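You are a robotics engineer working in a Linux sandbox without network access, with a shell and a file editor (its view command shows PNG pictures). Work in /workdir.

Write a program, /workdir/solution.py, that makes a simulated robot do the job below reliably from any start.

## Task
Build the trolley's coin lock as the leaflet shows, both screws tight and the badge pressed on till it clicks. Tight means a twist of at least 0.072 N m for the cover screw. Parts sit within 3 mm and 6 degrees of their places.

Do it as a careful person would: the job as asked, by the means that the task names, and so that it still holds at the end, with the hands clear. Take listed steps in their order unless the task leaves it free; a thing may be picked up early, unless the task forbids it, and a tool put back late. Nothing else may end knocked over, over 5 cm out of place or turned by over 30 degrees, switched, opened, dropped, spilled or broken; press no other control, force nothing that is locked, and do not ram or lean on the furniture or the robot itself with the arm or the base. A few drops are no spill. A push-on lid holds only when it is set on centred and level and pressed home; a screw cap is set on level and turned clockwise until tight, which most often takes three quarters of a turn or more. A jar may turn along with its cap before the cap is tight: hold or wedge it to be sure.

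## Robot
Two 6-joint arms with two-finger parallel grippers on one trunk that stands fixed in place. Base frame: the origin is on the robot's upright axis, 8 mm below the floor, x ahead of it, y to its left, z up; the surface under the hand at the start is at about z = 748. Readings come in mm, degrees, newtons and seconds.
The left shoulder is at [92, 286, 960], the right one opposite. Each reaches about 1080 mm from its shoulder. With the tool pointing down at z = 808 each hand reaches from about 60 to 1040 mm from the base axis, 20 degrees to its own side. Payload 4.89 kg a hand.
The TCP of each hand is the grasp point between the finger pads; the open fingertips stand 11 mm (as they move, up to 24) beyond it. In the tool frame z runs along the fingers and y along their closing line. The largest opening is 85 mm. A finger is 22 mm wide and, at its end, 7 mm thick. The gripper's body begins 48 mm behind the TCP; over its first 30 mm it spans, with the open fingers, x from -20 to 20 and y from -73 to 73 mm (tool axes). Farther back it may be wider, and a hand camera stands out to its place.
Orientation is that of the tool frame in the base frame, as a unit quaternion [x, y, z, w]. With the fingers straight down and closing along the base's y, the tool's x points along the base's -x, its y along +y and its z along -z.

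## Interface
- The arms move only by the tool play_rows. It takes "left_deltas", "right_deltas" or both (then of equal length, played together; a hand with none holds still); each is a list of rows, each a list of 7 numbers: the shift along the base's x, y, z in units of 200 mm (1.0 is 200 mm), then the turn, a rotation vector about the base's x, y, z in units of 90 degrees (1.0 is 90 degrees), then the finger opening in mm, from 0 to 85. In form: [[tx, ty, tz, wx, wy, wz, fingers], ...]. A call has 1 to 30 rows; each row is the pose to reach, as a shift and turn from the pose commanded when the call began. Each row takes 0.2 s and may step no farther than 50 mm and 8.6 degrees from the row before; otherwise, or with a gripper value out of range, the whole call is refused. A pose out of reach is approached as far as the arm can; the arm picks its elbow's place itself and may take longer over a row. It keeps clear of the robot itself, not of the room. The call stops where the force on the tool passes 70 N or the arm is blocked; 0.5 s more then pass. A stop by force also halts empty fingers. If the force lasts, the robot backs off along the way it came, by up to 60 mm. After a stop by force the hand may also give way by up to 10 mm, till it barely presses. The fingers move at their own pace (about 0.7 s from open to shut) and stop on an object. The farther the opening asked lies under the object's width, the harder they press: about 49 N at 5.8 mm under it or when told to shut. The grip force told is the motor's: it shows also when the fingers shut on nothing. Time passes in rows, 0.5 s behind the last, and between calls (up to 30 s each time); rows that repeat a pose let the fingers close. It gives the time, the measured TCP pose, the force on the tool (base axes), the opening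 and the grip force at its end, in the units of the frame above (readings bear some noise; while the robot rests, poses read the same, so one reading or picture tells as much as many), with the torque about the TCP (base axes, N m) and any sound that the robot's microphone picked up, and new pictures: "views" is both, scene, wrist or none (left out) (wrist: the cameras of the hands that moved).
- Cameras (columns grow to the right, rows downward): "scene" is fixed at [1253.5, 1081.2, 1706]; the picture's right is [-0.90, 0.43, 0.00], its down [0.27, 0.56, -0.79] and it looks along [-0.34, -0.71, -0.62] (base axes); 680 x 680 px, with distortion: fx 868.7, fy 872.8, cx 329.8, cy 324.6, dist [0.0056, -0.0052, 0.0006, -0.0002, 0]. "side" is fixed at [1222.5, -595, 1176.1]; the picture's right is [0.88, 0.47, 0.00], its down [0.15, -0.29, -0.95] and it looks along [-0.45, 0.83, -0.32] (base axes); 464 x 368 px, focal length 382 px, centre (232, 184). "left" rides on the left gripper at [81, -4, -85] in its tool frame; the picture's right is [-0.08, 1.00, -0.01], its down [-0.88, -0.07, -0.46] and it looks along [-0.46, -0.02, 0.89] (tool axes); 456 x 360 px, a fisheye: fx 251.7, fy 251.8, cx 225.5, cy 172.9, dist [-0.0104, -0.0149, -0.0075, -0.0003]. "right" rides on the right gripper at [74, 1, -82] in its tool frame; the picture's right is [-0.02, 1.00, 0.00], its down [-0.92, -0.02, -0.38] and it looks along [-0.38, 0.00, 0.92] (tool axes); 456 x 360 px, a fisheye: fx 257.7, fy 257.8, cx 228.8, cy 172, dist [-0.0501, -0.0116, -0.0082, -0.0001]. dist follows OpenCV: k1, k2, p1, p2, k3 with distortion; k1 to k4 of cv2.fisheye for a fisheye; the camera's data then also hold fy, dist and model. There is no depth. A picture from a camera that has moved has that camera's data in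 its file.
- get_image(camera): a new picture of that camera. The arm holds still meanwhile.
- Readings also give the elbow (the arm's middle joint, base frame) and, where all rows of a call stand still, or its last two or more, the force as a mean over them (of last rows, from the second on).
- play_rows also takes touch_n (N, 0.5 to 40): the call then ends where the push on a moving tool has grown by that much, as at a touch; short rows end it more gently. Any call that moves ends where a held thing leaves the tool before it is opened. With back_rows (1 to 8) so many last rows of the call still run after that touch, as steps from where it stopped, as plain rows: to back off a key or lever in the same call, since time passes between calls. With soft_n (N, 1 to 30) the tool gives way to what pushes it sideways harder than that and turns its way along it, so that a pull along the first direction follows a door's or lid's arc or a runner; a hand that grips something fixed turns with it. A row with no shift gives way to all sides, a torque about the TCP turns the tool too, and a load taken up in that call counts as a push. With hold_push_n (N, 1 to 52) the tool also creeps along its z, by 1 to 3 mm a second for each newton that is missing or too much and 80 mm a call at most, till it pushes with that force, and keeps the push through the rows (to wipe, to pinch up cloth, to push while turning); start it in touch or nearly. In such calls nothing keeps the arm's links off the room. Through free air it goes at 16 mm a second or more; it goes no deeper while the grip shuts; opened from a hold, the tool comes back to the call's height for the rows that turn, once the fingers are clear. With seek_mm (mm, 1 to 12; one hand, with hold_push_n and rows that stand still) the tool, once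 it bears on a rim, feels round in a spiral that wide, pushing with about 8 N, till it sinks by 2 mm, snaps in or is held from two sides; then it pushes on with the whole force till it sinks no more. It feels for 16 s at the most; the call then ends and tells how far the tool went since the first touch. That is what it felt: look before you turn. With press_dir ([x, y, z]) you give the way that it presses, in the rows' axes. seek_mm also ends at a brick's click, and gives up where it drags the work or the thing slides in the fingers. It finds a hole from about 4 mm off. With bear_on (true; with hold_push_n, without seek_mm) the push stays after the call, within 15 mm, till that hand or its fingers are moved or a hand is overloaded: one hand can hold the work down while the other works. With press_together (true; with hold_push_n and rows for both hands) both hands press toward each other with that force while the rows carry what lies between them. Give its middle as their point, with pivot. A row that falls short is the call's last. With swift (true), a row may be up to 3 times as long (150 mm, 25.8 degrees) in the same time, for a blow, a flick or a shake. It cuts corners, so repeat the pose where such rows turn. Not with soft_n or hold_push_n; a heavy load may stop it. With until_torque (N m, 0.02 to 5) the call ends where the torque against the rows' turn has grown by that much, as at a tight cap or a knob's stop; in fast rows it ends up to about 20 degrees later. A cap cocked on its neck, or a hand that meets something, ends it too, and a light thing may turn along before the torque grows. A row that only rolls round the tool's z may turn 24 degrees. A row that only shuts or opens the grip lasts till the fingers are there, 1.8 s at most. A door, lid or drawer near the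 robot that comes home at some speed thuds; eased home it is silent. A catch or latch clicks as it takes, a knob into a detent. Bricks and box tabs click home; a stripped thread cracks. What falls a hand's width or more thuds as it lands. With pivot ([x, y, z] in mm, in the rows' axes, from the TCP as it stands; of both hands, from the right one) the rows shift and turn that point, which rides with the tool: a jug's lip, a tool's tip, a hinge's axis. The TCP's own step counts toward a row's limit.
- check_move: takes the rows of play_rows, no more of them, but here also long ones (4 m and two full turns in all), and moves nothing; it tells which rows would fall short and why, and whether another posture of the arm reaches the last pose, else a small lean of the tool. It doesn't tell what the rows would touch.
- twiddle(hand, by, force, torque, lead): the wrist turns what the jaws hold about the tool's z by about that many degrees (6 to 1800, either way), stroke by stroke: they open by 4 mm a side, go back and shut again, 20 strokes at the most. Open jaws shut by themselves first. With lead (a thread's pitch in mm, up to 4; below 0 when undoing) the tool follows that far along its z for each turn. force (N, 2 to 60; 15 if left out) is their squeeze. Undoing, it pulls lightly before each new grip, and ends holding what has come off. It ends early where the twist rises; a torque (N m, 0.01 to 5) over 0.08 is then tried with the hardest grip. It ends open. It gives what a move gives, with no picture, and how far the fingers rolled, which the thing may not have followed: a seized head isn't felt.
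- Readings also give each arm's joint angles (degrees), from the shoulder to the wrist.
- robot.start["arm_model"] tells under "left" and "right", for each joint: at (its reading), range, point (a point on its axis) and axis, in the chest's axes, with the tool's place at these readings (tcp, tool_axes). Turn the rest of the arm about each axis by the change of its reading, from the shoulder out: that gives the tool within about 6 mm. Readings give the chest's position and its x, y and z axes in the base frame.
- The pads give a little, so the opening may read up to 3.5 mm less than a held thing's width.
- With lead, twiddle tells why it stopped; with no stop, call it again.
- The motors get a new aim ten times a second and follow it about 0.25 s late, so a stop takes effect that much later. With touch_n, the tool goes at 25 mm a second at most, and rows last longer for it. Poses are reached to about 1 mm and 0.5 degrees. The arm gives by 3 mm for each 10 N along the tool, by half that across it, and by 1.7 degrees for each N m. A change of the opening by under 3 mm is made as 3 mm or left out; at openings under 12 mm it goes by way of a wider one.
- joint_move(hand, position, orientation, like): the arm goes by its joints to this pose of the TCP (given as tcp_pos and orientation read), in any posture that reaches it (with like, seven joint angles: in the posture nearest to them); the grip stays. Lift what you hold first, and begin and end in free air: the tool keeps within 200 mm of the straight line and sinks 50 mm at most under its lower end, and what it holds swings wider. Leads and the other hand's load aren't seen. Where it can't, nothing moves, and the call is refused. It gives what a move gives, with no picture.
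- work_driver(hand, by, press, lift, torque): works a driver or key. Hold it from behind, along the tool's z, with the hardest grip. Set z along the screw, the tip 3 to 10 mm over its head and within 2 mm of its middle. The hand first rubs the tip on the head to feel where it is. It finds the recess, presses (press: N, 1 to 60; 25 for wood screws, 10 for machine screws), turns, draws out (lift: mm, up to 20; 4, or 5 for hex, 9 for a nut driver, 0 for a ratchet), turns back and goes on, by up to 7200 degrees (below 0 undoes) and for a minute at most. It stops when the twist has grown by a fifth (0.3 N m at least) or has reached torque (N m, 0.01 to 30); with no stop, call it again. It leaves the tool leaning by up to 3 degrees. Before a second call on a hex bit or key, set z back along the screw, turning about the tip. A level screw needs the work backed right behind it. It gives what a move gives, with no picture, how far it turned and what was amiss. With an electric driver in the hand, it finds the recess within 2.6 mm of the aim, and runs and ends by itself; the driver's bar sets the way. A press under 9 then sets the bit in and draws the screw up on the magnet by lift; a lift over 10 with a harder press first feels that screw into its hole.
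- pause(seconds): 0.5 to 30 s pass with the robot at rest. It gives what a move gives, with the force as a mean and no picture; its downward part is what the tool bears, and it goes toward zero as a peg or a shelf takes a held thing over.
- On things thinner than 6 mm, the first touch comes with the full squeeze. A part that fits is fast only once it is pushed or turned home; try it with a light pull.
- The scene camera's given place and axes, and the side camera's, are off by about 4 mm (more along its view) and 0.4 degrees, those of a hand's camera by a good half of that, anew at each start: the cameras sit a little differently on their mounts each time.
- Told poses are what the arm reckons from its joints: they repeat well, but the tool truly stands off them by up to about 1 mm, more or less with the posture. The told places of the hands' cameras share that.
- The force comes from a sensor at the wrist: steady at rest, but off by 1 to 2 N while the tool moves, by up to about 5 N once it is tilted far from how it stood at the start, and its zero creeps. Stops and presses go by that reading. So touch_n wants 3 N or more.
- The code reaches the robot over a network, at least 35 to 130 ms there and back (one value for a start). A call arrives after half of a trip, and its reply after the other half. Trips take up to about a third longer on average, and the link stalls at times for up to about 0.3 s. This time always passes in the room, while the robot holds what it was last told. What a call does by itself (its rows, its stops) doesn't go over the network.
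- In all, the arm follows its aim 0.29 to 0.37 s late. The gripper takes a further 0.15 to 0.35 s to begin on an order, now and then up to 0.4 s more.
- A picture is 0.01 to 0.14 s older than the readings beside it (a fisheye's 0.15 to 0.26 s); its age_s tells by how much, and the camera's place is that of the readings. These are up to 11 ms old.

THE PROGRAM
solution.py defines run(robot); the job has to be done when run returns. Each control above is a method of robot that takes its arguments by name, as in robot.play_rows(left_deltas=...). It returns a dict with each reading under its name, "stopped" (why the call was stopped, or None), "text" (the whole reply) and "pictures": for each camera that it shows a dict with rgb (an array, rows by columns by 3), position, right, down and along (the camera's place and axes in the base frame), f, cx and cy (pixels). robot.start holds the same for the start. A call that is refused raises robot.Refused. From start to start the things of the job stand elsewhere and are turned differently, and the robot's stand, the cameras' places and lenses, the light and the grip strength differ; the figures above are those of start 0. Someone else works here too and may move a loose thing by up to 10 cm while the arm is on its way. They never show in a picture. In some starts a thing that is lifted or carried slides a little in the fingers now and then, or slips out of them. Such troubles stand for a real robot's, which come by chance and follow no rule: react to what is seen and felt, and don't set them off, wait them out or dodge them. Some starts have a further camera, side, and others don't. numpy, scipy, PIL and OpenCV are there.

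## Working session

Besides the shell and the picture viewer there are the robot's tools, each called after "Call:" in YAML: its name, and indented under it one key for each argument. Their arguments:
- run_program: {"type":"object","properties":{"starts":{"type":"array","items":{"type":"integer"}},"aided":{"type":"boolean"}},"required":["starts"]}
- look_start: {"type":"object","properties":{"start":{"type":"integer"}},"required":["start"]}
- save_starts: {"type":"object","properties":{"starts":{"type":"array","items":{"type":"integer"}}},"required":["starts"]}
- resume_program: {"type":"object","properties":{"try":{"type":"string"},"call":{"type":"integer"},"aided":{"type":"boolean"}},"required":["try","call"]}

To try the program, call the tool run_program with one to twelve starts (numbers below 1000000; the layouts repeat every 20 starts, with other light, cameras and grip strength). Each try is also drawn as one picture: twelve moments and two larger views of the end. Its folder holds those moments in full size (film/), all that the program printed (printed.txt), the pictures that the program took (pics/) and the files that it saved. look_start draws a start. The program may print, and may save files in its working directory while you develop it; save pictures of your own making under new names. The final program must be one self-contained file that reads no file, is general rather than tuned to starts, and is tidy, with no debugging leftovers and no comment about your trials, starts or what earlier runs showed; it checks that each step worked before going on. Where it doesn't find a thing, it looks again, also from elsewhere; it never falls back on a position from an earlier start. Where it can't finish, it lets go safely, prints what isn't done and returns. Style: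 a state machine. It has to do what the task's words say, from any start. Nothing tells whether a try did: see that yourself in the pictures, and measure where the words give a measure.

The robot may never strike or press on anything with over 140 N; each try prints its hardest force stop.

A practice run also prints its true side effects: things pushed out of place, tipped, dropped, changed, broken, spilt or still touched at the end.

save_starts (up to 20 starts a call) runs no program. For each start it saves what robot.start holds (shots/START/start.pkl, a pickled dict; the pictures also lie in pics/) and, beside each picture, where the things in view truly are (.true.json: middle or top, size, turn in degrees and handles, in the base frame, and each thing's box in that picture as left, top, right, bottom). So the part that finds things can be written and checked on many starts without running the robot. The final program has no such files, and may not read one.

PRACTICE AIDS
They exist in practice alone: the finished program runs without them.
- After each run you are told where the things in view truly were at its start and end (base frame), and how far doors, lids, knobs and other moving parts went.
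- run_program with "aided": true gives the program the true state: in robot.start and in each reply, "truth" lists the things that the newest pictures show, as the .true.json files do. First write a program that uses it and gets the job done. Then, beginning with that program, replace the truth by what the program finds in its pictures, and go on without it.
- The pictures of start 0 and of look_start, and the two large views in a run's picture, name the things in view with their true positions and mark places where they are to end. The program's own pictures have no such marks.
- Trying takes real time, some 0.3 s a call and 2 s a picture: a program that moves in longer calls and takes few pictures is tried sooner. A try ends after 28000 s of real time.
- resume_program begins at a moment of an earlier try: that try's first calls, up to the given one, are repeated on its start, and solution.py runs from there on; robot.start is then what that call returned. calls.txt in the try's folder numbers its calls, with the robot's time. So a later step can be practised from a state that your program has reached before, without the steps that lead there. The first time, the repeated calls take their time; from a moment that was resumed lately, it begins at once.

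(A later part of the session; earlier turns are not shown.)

```bash
cd /workdir && cat src/f_room.py src/g_arm.py src/h_parts.py
```

```text
# ---------------------------------------------------------------------------
# The gripper's bulk, the obstacles, and routes between them
# ---------------------------------------------------------------------------

PAD_HALF_WIDTH = 11.0
WIDEST = 85.0
LINK_MARGIN = 10.0
REACH_MARGIN = 4.0


def fingertip(opening):
    """How far the fingertips stand beyond the TCP."""
    return math.sqrt(57.5**2 - (opening / 2 - 5.5) ** 2) - 33


def gripper_balls(opening, camera):
    """Rows of x, y, z and radius, in the tool's frame, that cover the gripper and its camera."""
    gap, tip = opening / 2, fingertip(opening)
    finger = [(x, gap + y, tip - 1, 1) for x in np.linspace(-10, 10, 6) for y in (1, 6.5)]
    finger += [(x, gap + 3.7, tip - back, 4.5) for x in (-7, 7) for back in (6, 12, 19, 27, 35)]
    finger += [(x, gap + 9, tip - back, 4.5) for x in (-4, 4) for back in (9, 17, 26, 35)]
    finger += [(x, y, z, 11) for x in (-6, 6) for y, z in np.linspace((gap + 19, tip - 49), (58 + gap / 10, -84), 5)]
    finger += [(x, gap + 8, tip - 46, 9) for x in (-11, 11)] + [(0, 24, -70, 26), (0, 30, -95, 28)]
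    body = [(0, 0, -70, 26), (-43, 0, -95, 23), (-43, 0, -110, 23), (50, 0, -108, 20), (*(camera + [5, 0, -13]), 25)]
    return np.array(finger + [(x, -y, z, radius) for x, y, z, radius in finger] + body)


def crate(pose, low, high):
    """An obstacle: a box given by two corners in a pose's frame."""
    low, high = np.asarray(low, float), np.asarray(high, float)
    return inverse(pose @ shift(*(low + high) / 2)), np.abs(high - low) / 2


def crates_for(shape, pose, margin=0.0):
    return [crate(pose, np.r_[outline.min(0), low] - margin, np.r_[outline.max(0), high] + margin)
            for outline, low, high, adds in shape.prisms if adds]


def gaps_to(crates, centres, radii, enough=40.0):
    """For each of N sets of balls, the smallest gap to any of the boxes."""
    gaps = np.full(len(centres), enough)
    middles = centres.mean(1)
    spans = (norm(centres - middles[:, None]) + radii).max(1)
    for into, half in crates:
        near = norm(np.maximum(np.abs(carry(into, middles)) - half, 0)) < spans + enough
        outside = np.abs(carry(into, centres[near])) - half
        distance = norm(np.maximum(outside, 0)) + np.minimum(outside.max(-1), 0)
        gaps[near] = np.minimum(gaps[near], (distance - radii).min(1))
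    return gaps


def clearances(linkage, tools, balls, crates):
    """For each tool pose, the gap that the arm and the balls on its tool leave; below zero it is unfit."""
    tools = np.asarray(tools).reshape(-1, 4, 4)
    spare, _, centres, radii = linkage.solve(tools)
    gaps = np.where(spare < REACH_MARGIN, spare - REACH_MARGIN - 100, 100.0)
    fit_so_far = gaps > 0
    gaps[fit_so_far] = gaps_to(crates, centres[fit_so_far], radii + LINK_MARGIN)
    fit_so_far = gaps > -30
    riders = np.einsum("nij,bj->nbi", tools[fit_so_far, :3, :3], balls[:, :3]) + tools[fit_so_far, None, :3, 3]
    gaps[fit_so_far] = np.minimum(gaps[fit_so_far], gaps_to(crates, riders, balls[:, 3]))
    return gaps


STANCE_WEIGHTS = np.array([1, 1, 1, 1.7, 4, 4])


def find_route(linkage, start, goal, balls, crates):
    """Stances that lead from one tool pose to another clear of the crates, or None."""
    ends = np.array([linkage.stance(start), linkage.stance(goal)])
    end_gaps = clearances(linkage, [start, goal], balls, crates)
    nodes = [*ends]
    for end in ends:
        inward = unit(linkage.base[:2] - end[:2])
        for rise, back, yaw, lean in itertools.product((0, 30, 70, 130, 200, 300), (-50, 0, 35, 100, 220), ends[:, 3], (1, 0)):
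            nodes.append(np.r_[end[:2] + back * inward, min(end[2] + rise, max(end[2], 1180)), yaw, lean * end[4:]])
    nodes = np.r_[ends, np.unique(np.round(nodes[2:]), axis=0)]
    node_gaps = np.r_[np.inf, np.inf, clearances(linkage, tool_poses(nodes[2:]), balls, crates)]
    lengths = norm((nodes[:, None] - nodes) * STANCE_WEIGHTS)

    def passable(a, b, margin):
        stances = np.linspace(nodes[a], nodes[b], 2 + int(lengths[a, b] / 10))
        to_ends = norm((stances[:, None] - ends) * STANCE_WEIGHTS)
        needed = np.minimum(margin, (end_gaps - 1.5 + 0.15 * np.maximum(to_ends - 30, 0)).min(1))
        return all((clearances(linkage, tool_poses(stances[pick]), balls, crates) >= needed[pick]).all()
                   for pick in (slice(1, None, 4), slice(None)))

    for margin in (15, 6, 0):
        free = node_gaps >= margin
        costs = (lengths + 60) * np.outer(free, free)
        for _ in range(400):
            before = dijkstra(costs, indices=1, return_predecessors=True)[1]
            if before[0] < 0:
                break
            route = [0]
            while route[-1] != 1:
                route.append(before[route[-1]])
            shut = next((leg for leg in zip(route, route[1:]) if not passable(*leg, margin)), None)
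            if shut is None:
                return nodes[route]
            costs[shut] = costs[shut[::-1]] = 0
    return None


def find_viewpoint(linkage, camera, target, distance, like, balls, crates):
    """A tool pose, oriented about like another, from which the camera looks down on a point; or None."""
    out, liked = unit(target[:2] - linkage.base[:2]), linkage.stance(like)
    heading = math.degrees(math.atan2(out[1], out[0]))
    stances = np.array([liked] + [(0, 0, 0, heading + yaw, lean * out[1], -lean * out[0])
                                  for yaw in range(-170, 171, 17) for lean in (-12, 0, 10, 20, 30, 40)])
    turns, found = tool_poses(stances)[:, :3, :3], []
    for angle, stretch in itertools.product((5, 20, 35), (1, 1.25, 1.6)):
        ray, tools = turn(y=-angle)[:3, 2], tool_poses(stances)
        tools[:, :3, 3] = target - turns @ (camera + ray * distance * stretch)
        gaps = clearances(linkage, tools, balls, crates)
        costs = (np.degrees(np.arccos(np.clip(-turns[:, 2] @ ray, -1, 1))) + 60 * (stretch - 1) + np.maximum(0, 10 - gaps)
                 + 0.3 * np.abs(stances[:, 3] - liked[3]) + 0.6 * norm(stances[:, 4:] - liked[4:]))
        found += list(zip(costs[gaps > 2], tools[gaps > 2]))
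    return min(found, key=lambda entry: entry[0], default=(0, None))[1]
# ---------------------------------------------------------------------------
# Driving one arm
# ---------------------------------------------------------------------------

ROWS_PER_CALL = 30
ROW_STEP = 42.0
ROW_TURN = 8.0


class Trouble(Exception):
    """A step didn't work out."""


class Slipped(Trouble):
    """The held thing has left the fingers."""


def gripper_crates(opening):
    """Boxes, as corners in the tool's frame, of what the hand's camera sees of its own gripper."""
    gap, tip = opening / 2, fingertip(opening)
    finger = [((-11.7, gap - 0.3, tip - 39), (11.7, gap + 8.5, tip + 0.8)),
              ((-9, gap, tip - 39), (9, gap + 15, tip - 3)),
              ((-21, gap - 3, -75), (21, gap + 33, tip - 36)), ((-21, 0, -110), (21, 76, -46))]
    return [(np.multiply(low, (1, side, 1)), np.multiply(high, (1, side, 1))) for low, high in finger for side in SIDES]


def camera_shift(views):
    """How far a hand's camera sits off its told place, judged by the finger pads, and the support for that."""
    of_pad = [view.within(view.tool @ shift(0, side * (view.width / 2 + 3.55), fingertip(view.width)) @ turn(x=90))
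              for view in views for side in SIDES]
    for view in of_pad:
        view.blinds = []
    guesses = [shift(*offset) for offset in itertools.product((-3, 0, 3), repeat=3)]
    pose, support = best_fit(PAD, guesses, of_pad, (4, 4, 4, 0.01, 0.01, 0.01))
    return shift(*-pose[:3, 3] @ of_pad[0].pose[:3, :3]), support


def camera_turn(shape, guess, views):
    """How a hand's camera has to be turned about its TCP for all its views to agree on a thing's pose."""
    pivot, values = (inverse(views[0].pose) @ views[0].tool)[:3, 3], np.zeros(9)

    def turn_at(trial):
        return nudged(np.eye(4), [0, 0, 0, *trial[6:]], pivot)

    def seen_at(view, trial):
        return view.pose @ inverse(view.pose @ turn_at(trial)) @ nudged(guess, trial)

    def errors_at(trial):
        return np.concatenate([match.errors(seen_at(match.view, trial)) for match in matches])

    for reach in (4, 3, 2, 1.5, 1.5):
        matches = [EdgeMatch(view, shape, seen_at(view, values), reach) for view in views]
        weights = np.concatenate([match.share * match.strength for match in matches])
        values = settle(errors_at, values, np.array([4, 4, 4, 0.01, 0.01, 2, 0.1, 0.1, 0.1]), weights, 0.7 * reach)
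    return turn_at(values)


class Arm:
    """One arm with its gripper and camera. readings is shared by both arms and holds the newest reply."""

    def __init__(self, robot, hand, readings):
        self.robot, self.hand, self.readings = robot, hand, readings
        self.linkage = Linkage(readings["arm_model"][hand], np.array(readings["chest position"], float))
        self.aim, self.opening = self.tool, WIDEST
        self.mount = inverse(self.tool) @ View(self.picture()).told
        self.side = np.sign(self.linkage.base[1])
        self.correction, self.sounds = np.eye(4), ""

    def reading(self, name):
        return np.array(self.readings[f"{self.hand}_{name}"], float)

    @property
    def tool(self):
        pose = shift(*self.reading("tcp_pos"))
        pose[:3, :3] = Rotation.from_quat(self.reading("orientation")).as_matrix()
        return pose

    @property
    def width(self):
        return float(np.clip(self.reading("grip_width"), 0, WIDEST))

    def balls(self, opening=None):
        return gripper_balls(self.width if opening is None else opening, self.mount[:3, 3])

    def call(self, control, **arguments):
        self.readings.update(getattr(self.robot, control)(**arguments))
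        self.sounds += " ".join(line for line in self.readings["text"].splitlines() if line.startswith("heard"))
        if "left the tool" in (self.readings["stopped"] or ""):
            self.aim = self.tool
            raise Slipped(f"what the {self.hand} hand held slipped out")

    def play(self, poses, **options):
        """Plays tool poses as rows. Returns why the arm fell short of the last one, or None."""
        if norm(self.aim[:3, 3] - self.tool[:3, 3]) > 6:
            self.aim = self.tool
        for first in range(0, len(poses), ROWS_PER_CALL):
            chunk, back = poses[first:first + ROWS_PER_CALL], inverse(self.aim)
            rows = [np.r_[(pose[:3, 3] - self.aim[:3, 3]) / 200, rotation_of(pose @ back) / 90, self.opening].tolist()
                    for pose in chunk]
            self.call("play_rows", **{f"{self.hand}_deltas": rows}, **options)
            self.aim = chunk[-1]
            short = self.readings["stopped"] or ("out of reach" if "out of reach" in self.readings["text"] else None)
            if short or "hold_push_n" in options:
                self.aim = self.tool
                return short
        return None

    def rest(self, rows=2, **options):
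        return self.play([self.aim] * rows, **options)

    def grip(self, opening):
        self.opening = float(np.clip(opening, 0, WIDEST))
        self.rest(3)

    def follow(self, stances, step=ROW_STEP):
        """Goes through the stances in straight legs, coming to rest at each."""
        poses = []
        for start, end in zip(stances, stances[1:]):
            way = end - start
            count = 1 + int(1.5 * max(norm(way[:3]) / step, (abs(way[3]) + norm(way[4:])) / ROW_TURN))
            parts = np.r_[np.arange(1, count + 1) / count, 1]
            poses += list(tool_poses(start + np.outer(parts**2 * (3 - 2 * parts), way)))
        short = self.play(poses + poses[-1:])
        if short:
            raise Trouble(f"the {self.hand} arm was stopped ({short})")

    def move(self, pose, step=ROW_STEP):
        self.follow([self.linkage.stance(self.aim), self.linkage.stance(pose)], step)

    def feel(self, pose, force=4.0, step=1.5):
        """Creeps straight toward a pose. Tells whether the tool met something on the way."""
        way = pose[:3, 3] - self.aim[:3, 3]
        count = 1 + int(norm(way) / step)
        return bool(self.play([shift(*way * (k / count - 1)) @ pose for k in range(1, count + 1)], touch_n=force))

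    def picture(self):
        return self.robot.get_image(camera=self.hand)["pictures"][self.hand]

    def correct(self, correction, views):
        """Takes up a correction of the camera's place, also for views already taken."""
        self.correction = correction
        for view in views:
            view.pose = view.told @ correction

    def look(self):
        view = View(self.picture(), self.correction, [crate(self.tool, *ends) for ends in gripper_crates(self.width)])
        view.tool, view.width = self.tool, self.width
        return view
# ---------------------------------------------------------------------------
# The kinds of part, how the fingers may hold them, and the leaflet's steps
# ---------------------------------------------------------------------------


@dataclass(frozen=True)
class Hold:
    """A patch of a part for the pads. They close along y at yaw 0 and reach down to the height tips."""

    point: tuple
    yaw: float
    width: float
    tips: float
    cost: float = 0.0
    squeeze: float = 7.0

    def grasp(self, flip, lean):
        """The tool's pose in the part's frame, leant about the closing line."""
        depth, angle = self.point[2] - self.tips, math.radians(abs(lean))
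        inset = min(PAD_HALF_WIDTH, 0.4 * depth / max(math.sin(angle), 1e-6))
        behind = (depth - inset * math.sin(angle)) / math.cos(angle)
        on_pad = shift(math.copysign(PAD_HALF_WIDTH - inset, -lean), 0, fingertip(self.width) - behind)
        return level(*self.point, self.yaw + flip) @ turn(y=lean) @ DOWN @ inverse(on_pad)


@dataclass(eq=False)
class Kind:
    """holds serve to seat the part, other_holds only to shift it; it looks the same turned by any of its turns."""

    name: str
    shape: Shape
    holds: list
    other_holds: list = field(default_factory=list)
    turns: tuple = (0,)
    entry: float = POCKET_DEPTH
    sway: float = 0.01


ANY_WAY = tuple(range(0, 180, 15))
CHAIN_ANCHOR = Kind("chain anchor", ANCHOR, [Hold((0, 0, 11.5), 0, 16, 6.5)],
                    [Hold((0, 0, 9), 0, 16, 2.5), Hold((-12, 0, 8.4), 90, 36, 2.5, 15)])
LOCKING_SLIDE = Kind("locking slide", SLIDE, [Hold((-7, 0, 11.5), 0, 10, 6.5)],
                     [Hold((x, 0, 9), 0, 10, 2.5) for x in (-10, 0, 10)] + [Hold((0, 0, 9), 90, 36, 2.5)], (0, 180))
PAWL_BUFFER = Kind("pawl buffer", BUFFER, [Hold((0, 0, 13.5), 0, 8, 10)], [], ANY_WAY)
LOCK_PAWL = Kind("pawl", PAWL, [Hold((-12, side * 7, 8), 90, 36, 5, squeeze=3) for side in SIDES],
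                 [Hold((-12, 0, 6.5), 90, 36, 2.5, squeeze=3), Hold((0, 0, 6.5), 0, 12, 2.5), Hold((-18, 0, 6.5), 0, 7, 2.5)],
                 entry=16)
GUIDE_PLATE = Kind("guide plate", PLATE, [Hold((-15, 0, 7), 0, 2, 3.4)], entry=6)
COIN_DRAWER = Kind("coin drawer", DRAWER, [Hold((5, 0, 11.5), 0, 28, 6.5)],
                   [Hold((x, 0, 10), 0, 28, 2.5) for x in (-8, 10, 28)] + [Hold((9.7, 0, 10), 90, 61, 2.5)])
LOCK_COVER = Kind("lock cover", COVER, [Hold((x, 0, 17), 0, 58, 6, abs(x) / 3) for x in (0, -15, 15, -30, 30, 42)],
                  [Hold((x, 0, 15), 0, 58, 3, abs(x) / 3) for x in (-42, 42)], entry=20)
COVER_SCREW = Kind("cover screw", SCREW, [Hold((0, 0, 31.5), 0, 8.7, 26.5)], [], ANY_WAY, entry=24.5, sway=3)
COIN_BADGE = Kind("coin badge", BADGE, [Hold((0, 0, 8.5), 0, 34, 5), Hold((0, 0, 8.5), 90, 24, 5)],
                  [Hold((0, 0, 7), 0, 34, 2.5), Hold((0, 0, 7), 90, 24, 2.5)])
SCREWDRIVER = Kind("screwdriver", DRIVER, [Hold((0, 0, 185), 0, 45, 163, squeeze=45)], sway=1)

STEPS = [(CHAIN_ANCHOR, shift(-44, 0, -POCKET_DEPTH)), (LOCKING_SLIDE, shift(-12, 0, -POCKET_DEPTH)),
         *[(PAWL_BUFFER, shift(-24, side * 21.2, -POCKET_DEPTH)) for side in SIDES],
         *[(LOCK_PAWL, shift(-2, side * 12.5, 0)) for side in SIDES],
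         (GUIDE_PLATE, shift(-2, 0, 10.4)), (COIN_DRAWER, shift(33, 0, -POCKET_DEPTH)), (LOCK_COVER, shift()),
         *[(COVER_SCREW, shift(17, side * 20, -0.5)) for side in SIDES], (COIN_BADGE, shift(-26, 0, 24))]
```

```bash
cd /workdir && cat src/i_grasps.py src/j_bench.py src/k_hands.py
```

```text
# ---------------------------------------------------------------------------
# Choosing an arm and a grasp
# ---------------------------------------------------------------------------

HOVER = 42.0
PICK_PLAY = 12.0
RELEASE_PLAY = 5.0
LEAST_OPENING = 13.0
DRIVER_LIFT = 80.0
DRIVER_HOVER = 18.0


@dataclass(eq=False)
class Way:
    """A way to take a part from start to goal. grasp is the tool's pose in the part's frame."""

    cost: float
    arm: Arm
    hold: Hold
    grasp: np.ndarray
    opening: float
    start: np.ndarray = None
    goal: np.ndarray = None


def strains(arm, tools, opening, crates, hover=HOVER):
    """How awkward it is to work at each tool pose and to hover over it; infinite where it can't be done."""
    tools = np.asarray(tools).reshape(-1, 4, 4)
    balls = arm.balls(max(opening, LEAST_OPENING))
    costs = 0.7 * np.maximum(0, 20 - arm.linkage.solve(tools)[0])
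    for rise in (0, hover, hover / 3):
        open_yet = np.flatnonzero(costs < np.inf)
        costs[open_yet[clearances(arm.linkage, shift(z=rise) @ tools[open_yet], balls, crates) < 0.4]] = np.inf
    open_yet = costs < np.inf
    costs[open_yet] += np.maximum(0, 12 - clearances(arm.linkage, tools[open_yet], balls[balls[:, 3] > 5], crates))
    return costs


def best_first(ways):
    return sorted((way for way in ways if way.cost < np.inf), key=lambda way: way.cost)


def seatings(arms, kind, seat, crates):
    """The ways to hold a part on its seat."""
    ways, choices = [], list(itertools.product((0, 180), range(-15, 16, 3)))
    for arm, hold, angle in itertools.product(arms, kind.holds, kind.turns):
        goal, grasps = seat @ turn(z=angle), [hold.grasp(*choice) for choice in choices]
        costs = hold.cost + np.abs(choices)[:, 1] + strains(arm, goal @ grasps, hold.width + RELEASE_PLAY, crates)
        ways += [Way(cost, arm, hold, grasp, hold.width + PICK_PLAY, goal=goal) for cost, grasp in zip(costs, grasps)]
    return best_first(ways)


def pickings(ways, starts, crates):
    """Those of the ways that can take the part up, for each pose in starts."""
    found, groups = [], {}
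    for way in ways:
        groups.setdefault((way.arm, way.opening), {}).setdefault(way.grasp.tobytes(), way)
    for (arm, opening), group in groups.items():
        pairs = list(itertools.product(group.values(), starts))
        costs = strains(arm, [start @ way.grasp for way, start in pairs], opening, crates)
        found += [replace(way, cost=way.cost + cost, start=start) for (way, start), cost in zip(pairs, costs)]
    return best_first(found)


def liftings(arms, kind, pose, crates):
    """All ways to take a part off the table, also leant far, or askew so that the closing fingers turn it."""
    found = []
    for hold, skew in itertools.product(kind.holds + kind.other_holds, range(-30, 31, 6)):
        slant = math.radians(abs(skew))
        opening = hold.width / math.cos(slant) + 2.5 * PAD_HALF_WIDTH * math.tan(slant) + PICK_PLAY
        cost = hold.cost + 2 * hold.tips + 1.5 * abs(skew)
        ways = [Way(cost + abs(lean), arm, hold, hold.grasp(flip, lean), opening)
                for arm in arms for flip in (0, 180) for lean in range(-54, 55, 6) if opening <= WIDEST]
        found += pickings(ways, [nudged(pose, (0, 0, 0, 0, 0, skew), hold.point)], crates)
    return best_first(found)


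def find_shifting(arms, kind, pose, ways_to_seat, crates, is_free):
    """A way to move a part to a spot of the table from which it is easier to seat, or None."""
    favourites = {}
    for way in ways_to_seat:
        favourites.setdefault((way.arm, way.hold.yaw, round(yaw_of(way.grasp @ DOWN)) % 360), []).append(way)
    favourites = [way for ways in favourites.values() for way in ways[:3]]
    moves = [(*spot, 0, 0, 0, angle) for far in (35, 65, 100, 140, 190, 250) for spot in disc(0, 0, 2 * far, 16)
             for angle in (0, 20, -20, 45, -45, 90, -90)]
    found = []
    for lifting in liftings(arms, kind, pose, crates)[:8]:
        goals = [(nudged(lifting.start, move, kind.shape.middle), 0.06 * norm(move)) for move in moves]
        goals = [(goal, cost) for goal, cost in goals if is_free(goal)]
        costs = strains(lifting.arm, [goal @ lifting.grasp for goal, _ in goals], lifting.opening, crates)
        ways = best_first(replace(lifting, cost=lifting.cost + cost + strain, goal=goal)
                          for (goal, cost), strain in zip(goals, costs))
        onward = {id(way.start): way.cost for way in reversed(pickings(favourites, [way.goal for way in ways], crates))}
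        for way in ways:
            way.cost += onward.get(id(way.goal), 60 + 0.3 * norm(way.goal[:3, 3] - ways_to_seat[0].goal[:3, 3]))
        found += ways
        if onward:
            break
    return min(found, key=lambda way: way.cost, default=None)


def driver_over(arm, grasp, point, crates):
    """The strain and the pose for holding the screwdriver upright with its tip at a point."""
    poses = np.array([level(*point, yaw) for yaw in range(-90, 91, 10)])
    costs = strains(arm, poses @ grasp, SCREWDRIVER.holds[0].width, crates, DRIVER_HOVER) + np.abs(np.linspace(-3, 3, len(poses)))
    return costs.min(), poses[costs.argmin()]


def driver_pickings(arms, pose, heads, crates):
    """The ways to take the screwdriver from its block so that it can be set on all the screws' heads."""
    ways, hold = [], SCREWDRIVER.holds[0]
    for arm, flip, lean in itertools.product(arms, (0, 180), range(-16, 17, 2)):
        way = Way(2 * abs(lean), arm, hold, hold.grasp(flip, lean), hold.width + 2 * PICK_PLAY, pose)
        way.cost += strains(arm, pose @ way.grasp, way.opening, crates, DRIVER_LIFT)[0]
        way.cost += max(driver_over(arm, way.grasp, head, crates)[0] for head in heads) + flip / 20
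        ways.append(way)
    return best_first(ways)
# ---------------------------------------------------------------------------
# What is known of the table and the things on it
# ---------------------------------------------------------------------------

CONVINCING = 0.4
FACING = (-45, 45)
LEVEL = (3, 3, 3, 0.01, 0.01, 3)
WORK_AREA = (330, 480)


@dataclass(eq=False)
class Part:
    """pose is where the part was last seen, and seat its place in the housing once it is built in."""

    kind: Kind
    pose: np.ndarray
    known: bool = False
    seat: np.ndarray = None

    @property
    def middle(self):
        return carry(self.pose, self.kind.shape.middle)


def best_of(found, name):
    pose, merit = max(found, key=lambda entry: entry[1], default=(None, 0))
    if merit < CONVINCING:
        raise Trouble(f"the {name} wasn't found")
    return pose


def find_housing(views):
    sweep = Sweep(views, (780, 100), WORK_AREA, 2.5)
    return best_of([entry for z in (780, 795, 810, 825) for entry in sweep.find(HOUSING, shift(z=z), FACING, LEVEL, 2)],
                   "housing")


def find_leaflet(views, foot):
    """The leaflet's pose at the middle of its lower edge, and its width; foot is the table under the housing."""
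    sweep, rest = Sweep(views, foot[:2, 3] - [200, 0], WORK_AREA, 4), shift(z=foot[2, 3] + 4) @ LEAFLET_SLOPE
    board = best_of([fit(shape, guess, views, (6, 6, 0.5, 0.01, 0.01, 3))
                     for shape in map(leaflet_shape, range(360, 490, 8))
                     for guess, _ in sweep.guesses(shape, rest, FACING, 1)], "leaflet")
    across = np.arange(-400, 400, 2.0)
    points = carry(board, [[(x, y, 0) for y in across] for x in range(-250, 0, 4)])
    paper, shown = 0, 0.1
    for view in views:
        seen, colours = view.sees(points), tones(view.colours(points))
        inner = colours[seen & (np.abs(across) < 130)]
        if len(inner) > 500:
            alike = norm((colours - np.median(inner, 0)) / [0.06, 0.08, 0.3]) < 1
            paper, shown = paper + (seen & alike).sum(0), shown + seen.sum(0)
    gain = np.cumsum(paper / shown - 0.3)
    last = np.argmax(gain - np.minimum.accumulate(gain))
    first = np.argmin(gain[:last + 1])
    return board @ shift(y=(across[first] + across[last]) / 2), max(across[last] - across[first], 380)


class Bench:
    """The fixtures and the parts, as first found in some views from above."""

    def __init__(self, housing, views):
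        self.housing = fit(HOUSING, housing, views, LEVEL)[0]
        sweep = Sweep(views, housing[:2, 3], WORK_AREA, 2.5)
        self.strip = best_of(sweep.find(STRIP, shift(z=self.table), FACING), "strip with the screws")
        self.socket = best_of(sweep.find(DRIVER, shift(z=self.table + 6), FACING), "screwdriver")
        self.driver = Part(SCREWDRIVER, self.socket, True)
        board, width = find_leaflet(views, self.housing @ shift(z=-FLOOR_HEIGHT))
        block = level(*self.socket[:2, 3], self.table, yaw_of(housing))
        self.furniture = [
            crate(board, (-0.72 * width, -width / 2 - 3, -9), (4, width / 2 + 3, 1)),
            crate(board @ inverse(LEAFLET_SLOPE), (-0.46 * width, -width / 2, -4), (0, width / 2, 0)),
            crate(block, (-36, -54, 0), (36, 138, 70)), crate(block, (-17, 68, 0), (17, 102, 196)),
            crate(self.housing, (-20, -114, -60), (20, 114, -11)), *crates_for(STRIP, self.strip),
            *[crate(self.housing, (-42, side * 81, -60), (42, side * 114, -54)) for side in SIDES]]
        self.parts = [Part(kind, self.strip @ shift(0, y, 3), True)
                      for kind, y in ((COVER_SCREW, 0), (COVER_SCREW, 45), (PAWL_BUFFER, 90), (PAWL_BUFFER, 135))]
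        self.parts += [Part(kind, self.housing) for kind in (
            LOCK_COVER, COIN_DRAWER, COIN_BADGE, GUIDE_PLATE, CHAIN_ANCHOR, LOCKING_SLIDE, LOCK_PAWL, LOCK_PAWL)]
        self.search(views, housing[:2, 3], WORK_AREA)

    @property
    def table(self):
        return self.housing[2, 3] - FLOOR_HEIGHT

    def loose(self, kind=None):
        return [part for part in self.parts if part.seat is None and kind in (None, part.kind)]

    def part_crates(self, without=None, margin=0.0):
        return [box for part in [*self.parts, self.driver] if part.known and part is not without
                for box in crates_for(part.kind.shape, part.pose, margin)]

    def things(self, without=None):
        return self.furniture + crates_for(HOUSING, self.housing) + self.part_crates(without)

    def obstacles(self, without=None, headroom=0.0):
        return self.things(without) + [crate(shift(z=self.table), (250, -1200, -100), (1500, 1200, headroom))]

    def measure_housing(self, views, blinds=()):
        """Fits the housing, or the cover on it, anew, so that it is known as the looking arm reckons places just now."""
        cover = next((part for part in self.parts if part.kind is LOCK_COVER and part.seat is not None), None)
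        pose, support = fit(COVER if cover else HOUSING, self.housing, views, (0.7, 0.7, 0.3, 0.01, 0.01, 0.2),
                            (6, 4, 3, 2, 1.5), [*blinds, *self.part_crates(cover, margin=1)])
        if support > CONVINCING:
            for part in self.parts:
                part.pose = (shift(*(pose - self.housing)[:3, 3]) if part.seat is None else pose @ inverse(self.housing)) @ part.pose
            self.housing = pose
        return support > CONVINCING

    def confirm(self, part, views):
        """Fits a part anew near where it was. Tells whether it is still there."""
        shape, blinds = part.kind.shape, self.things(part)
        moves = [(x, y, 0, 0, 0, yaw) for x, y in [(0, 0), *disc(0, 0, 5, 4)] for yaw in (0, 180)[:3 - len(part.kind.turns[:2])]]
        guesses = [nudged(part.pose, move, shape.middle) for move in moves]
        pose, support = best_fit(shape, guesses, views, (3, 3, 0.05, part.kind.sway, part.kind.sway, 5), blinds)
        part.known = support * (0.7 + 0.3 * likeness(shape, pose, views, blinds)) > CONVINCING
        if part.known:
            part.pose = pose
        return part.known

    def review(self, view):
        """Checks the loose parts that a view should show, and searches it for those that have gone."""
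        for part in self.loose():
            if part.known and norm(part.middle - view.eye) < 330:
                if view.sees(carry(part.pose, part.kind.shape.tops), self.things(part)).all():
                    if not self.confirm(part, [view]):
                        self.search([view], part.middle, 150)

    def search(self, views, middle, half):
        """Searches a patch of the table for all the parts whose places aren't known."""
        sweep = Sweep(views, middle, half, 1.5 if np.max(half) > 250 else 1.0, self.things())
        for part in self.loose():
            if not part.known:
                sweep.crates = self.things()
                for pose, merit in sweep.find(part.kind.shape, shift(z=self.table))[:1]:
                    if merit > CONVINCING:
                        part.pose, part.known = pose, True

    def is_free(self, part, pose):
        """Whether a part may be set down at a pose."""
        points = carry(pose, part.kind.shape.points[::9])
        return norm(points.mean(0) - self.housing[:3, 3]) < 300 and gaps_to(self.things(part), points[None], 0)[0] > 18
# ---------------------------------------------------------------------------
# The two arms at the bench: one works while the other waits aside
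# ---------------------------------------------------------------------------

PARKING = (480, 430, 1150, 0, 0, 0)
SURVEY = [((560, 380, 1150, 0, 0, 0), 85), ((700, 330, 1110, 0, 0, 0), 50), ((700, 120, 1110, 0, 0, 0), 20),
          ((780, 60, 1110, 120, 0, -8), 85), ((800, 150, 1110, 135, 0, -20), 85), ((820, 330, 1110, 150, 0, -20), 85),
          (PARKING, 85)]
HEADROOM = 38.0
IN_HAND = (0.3, 0.1, 0.05, 0.1, 0.1, 0.3)
SLID = (4, 0.3, 0.5, 0.3, 3, 0.5)


def own_side(arm, stance):
    """The tool pose for a stance that is given for the left arm."""
    return tool_poses(np.multiply(stance, (1, arm.side, 1, arm.side, arm.side, 1)))[0]


class Hands:
    """arm is the working one; it holds the part load at the pose in_hand in its tool's frame."""

    def __init__(self, robot):
        readings = dict(robot.start)
        self.arms = [Arm(robot, hand, readings) for hand in ("left", "right")]
        self.arm, self.bench = self.arms[0], None
        self.load = self.in_hand = self.way = None

    def survey(self):
        """Looks over the table with both hands, sets their cameras right, and finds the things."""
        views = {arm: [] for arm in self.arms}
        for arm in self.arms:
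            arm.move(shift(z=max(0, PARKING[2] - arm.aim[2, 3])) @ arm.aim)
            arm.move(own_side(arm, PARKING))
        for arm in self.arms:
            for stance, arm.opening in SURVEY:
                arm.move(own_side(arm, stance))
                views[arm].append(arm.look())
            arm.correct(best_of([camera_shift(views[arm][:3])], "pair of finger pads"), views[arm])
        all_views = sum(views.values(), [])
        housing = find_housing(all_views)
        for arm in self.arms:
            arm.correct(arm.correction @ camera_turn(HOUSING, housing, views[arm]), views[arm])
        self.bench = Bench(housing, all_views)
        self.bench.measure_housing([self.look_at(housing[:3, 3])])

    def use(self, arm):
        if arm is not self.arm:
            self.park()
            self.arm = arm

    def park(self):
        self.go(own_side(self.arm, PARKING))

    def balls(self):
        """Balls that cover the working gripper, as it is and as it is told to open, and its load."""
        balls = [self.arm.balls()]
        if self.load:
            points = self.load.kind.shape.points
            balls.append(np.insert(carry(self.in_hand, points[::1 + len(points) // 60]), 3, 2.0, 1))
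        else:
            balls.append(self.arm.balls(self.arm.opening))
        return np.concatenate(balls)

    def go(self, pose):
        route = find_route(self.arm.linkage, self.arm.aim, pose, self.balls(), self.bench.obstacles(headroom=HEADROOM))
        if route is None:
            raise Trouble(f"the {self.arm.hand} arm has no clear route")
        self.arm.follow(route)

    def rise(self, height=HOVER):
        self.arm.move(shift(z=height) @ self.arm.aim, step=12)

    def look_at(self, target, distance=185.0, like=None):
        arm = self.arm
        pose = find_viewpoint(arm.linkage, arm.mount[:3, 3], target, distance, arm.aim if like is None else like,
                              self.balls(), self.bench.obstacles(headroom=HEADROOM))
        if pose is None:
            raise Trouble(f"the {arm.hand} camera can't get near enough")
        self.go(pose)
        return arm.look()

    def take(self, part, way, lift=HOVER):
        """Grips a part from the hover over it, and lifts it."""
        arm, tool = self.arm, way.start @ way.grasp
        if arm.feel(shift(z=5) @ tool, 7, step=4) or arm.feel(tool, 7):
            raise Trouble(f"the fingers met something beside the {part.kind.name}")
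        arm.grip(way.hold.width - way.hold.squeeze)
        if not -5 < arm.width - way.hold.width < 2.5 or arm.reading("finger_force") < 5:
            raise Trouble(f"the {part.kind.name} wasn't gripped")
        x, _, z = (inverse(tool) @ arm.tool)[:3, 3]
        self.load, self.way, self.in_hand, part.known = part, way, inverse(way.grasp @ shift(x, 0, z)), False
        arm.look()
        self.rise(lift)

    def measure_load(self, view):
        """Finds how the load sits between the fingers now."""
        shape, views = self.load.kind.shape, [view.within(view.tool)]
        held, support = fit(shape, self.in_hand, views, IN_HAND)
        moves = itertools.product((-6, -3, 0, 3, 6), [0], (0, 4), [0], (-8, 0, 8), [0])
        slid, slid_support = best_fit(shape, [nudged(self.in_hand, move, self.way.hold.point) for move in moves], views, SLID)

    def lower(self, goal, entry):
        """Lowers the load onto a goal that it enters at some height. Returns how far it stays above it."""
        arm, tool = self.arm, goal @ inverse(self.in_hand)
        arm.move(shift(z=entry + 4) @ tool, step=12)
        arm.feel(shift(z=-1.5) @ tool)
        return arm.tool[2, 3] - tool[2, 3]

    def release(self):
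        part, arm = self.load, self.arm
        part.pose, part.known, self.load = arm.tool @ self.in_hand, True, None
        arm.grip(max(self.way.hold.width + RELEASE_PLAY, LEAST_OPENING))
        self.rise()
```

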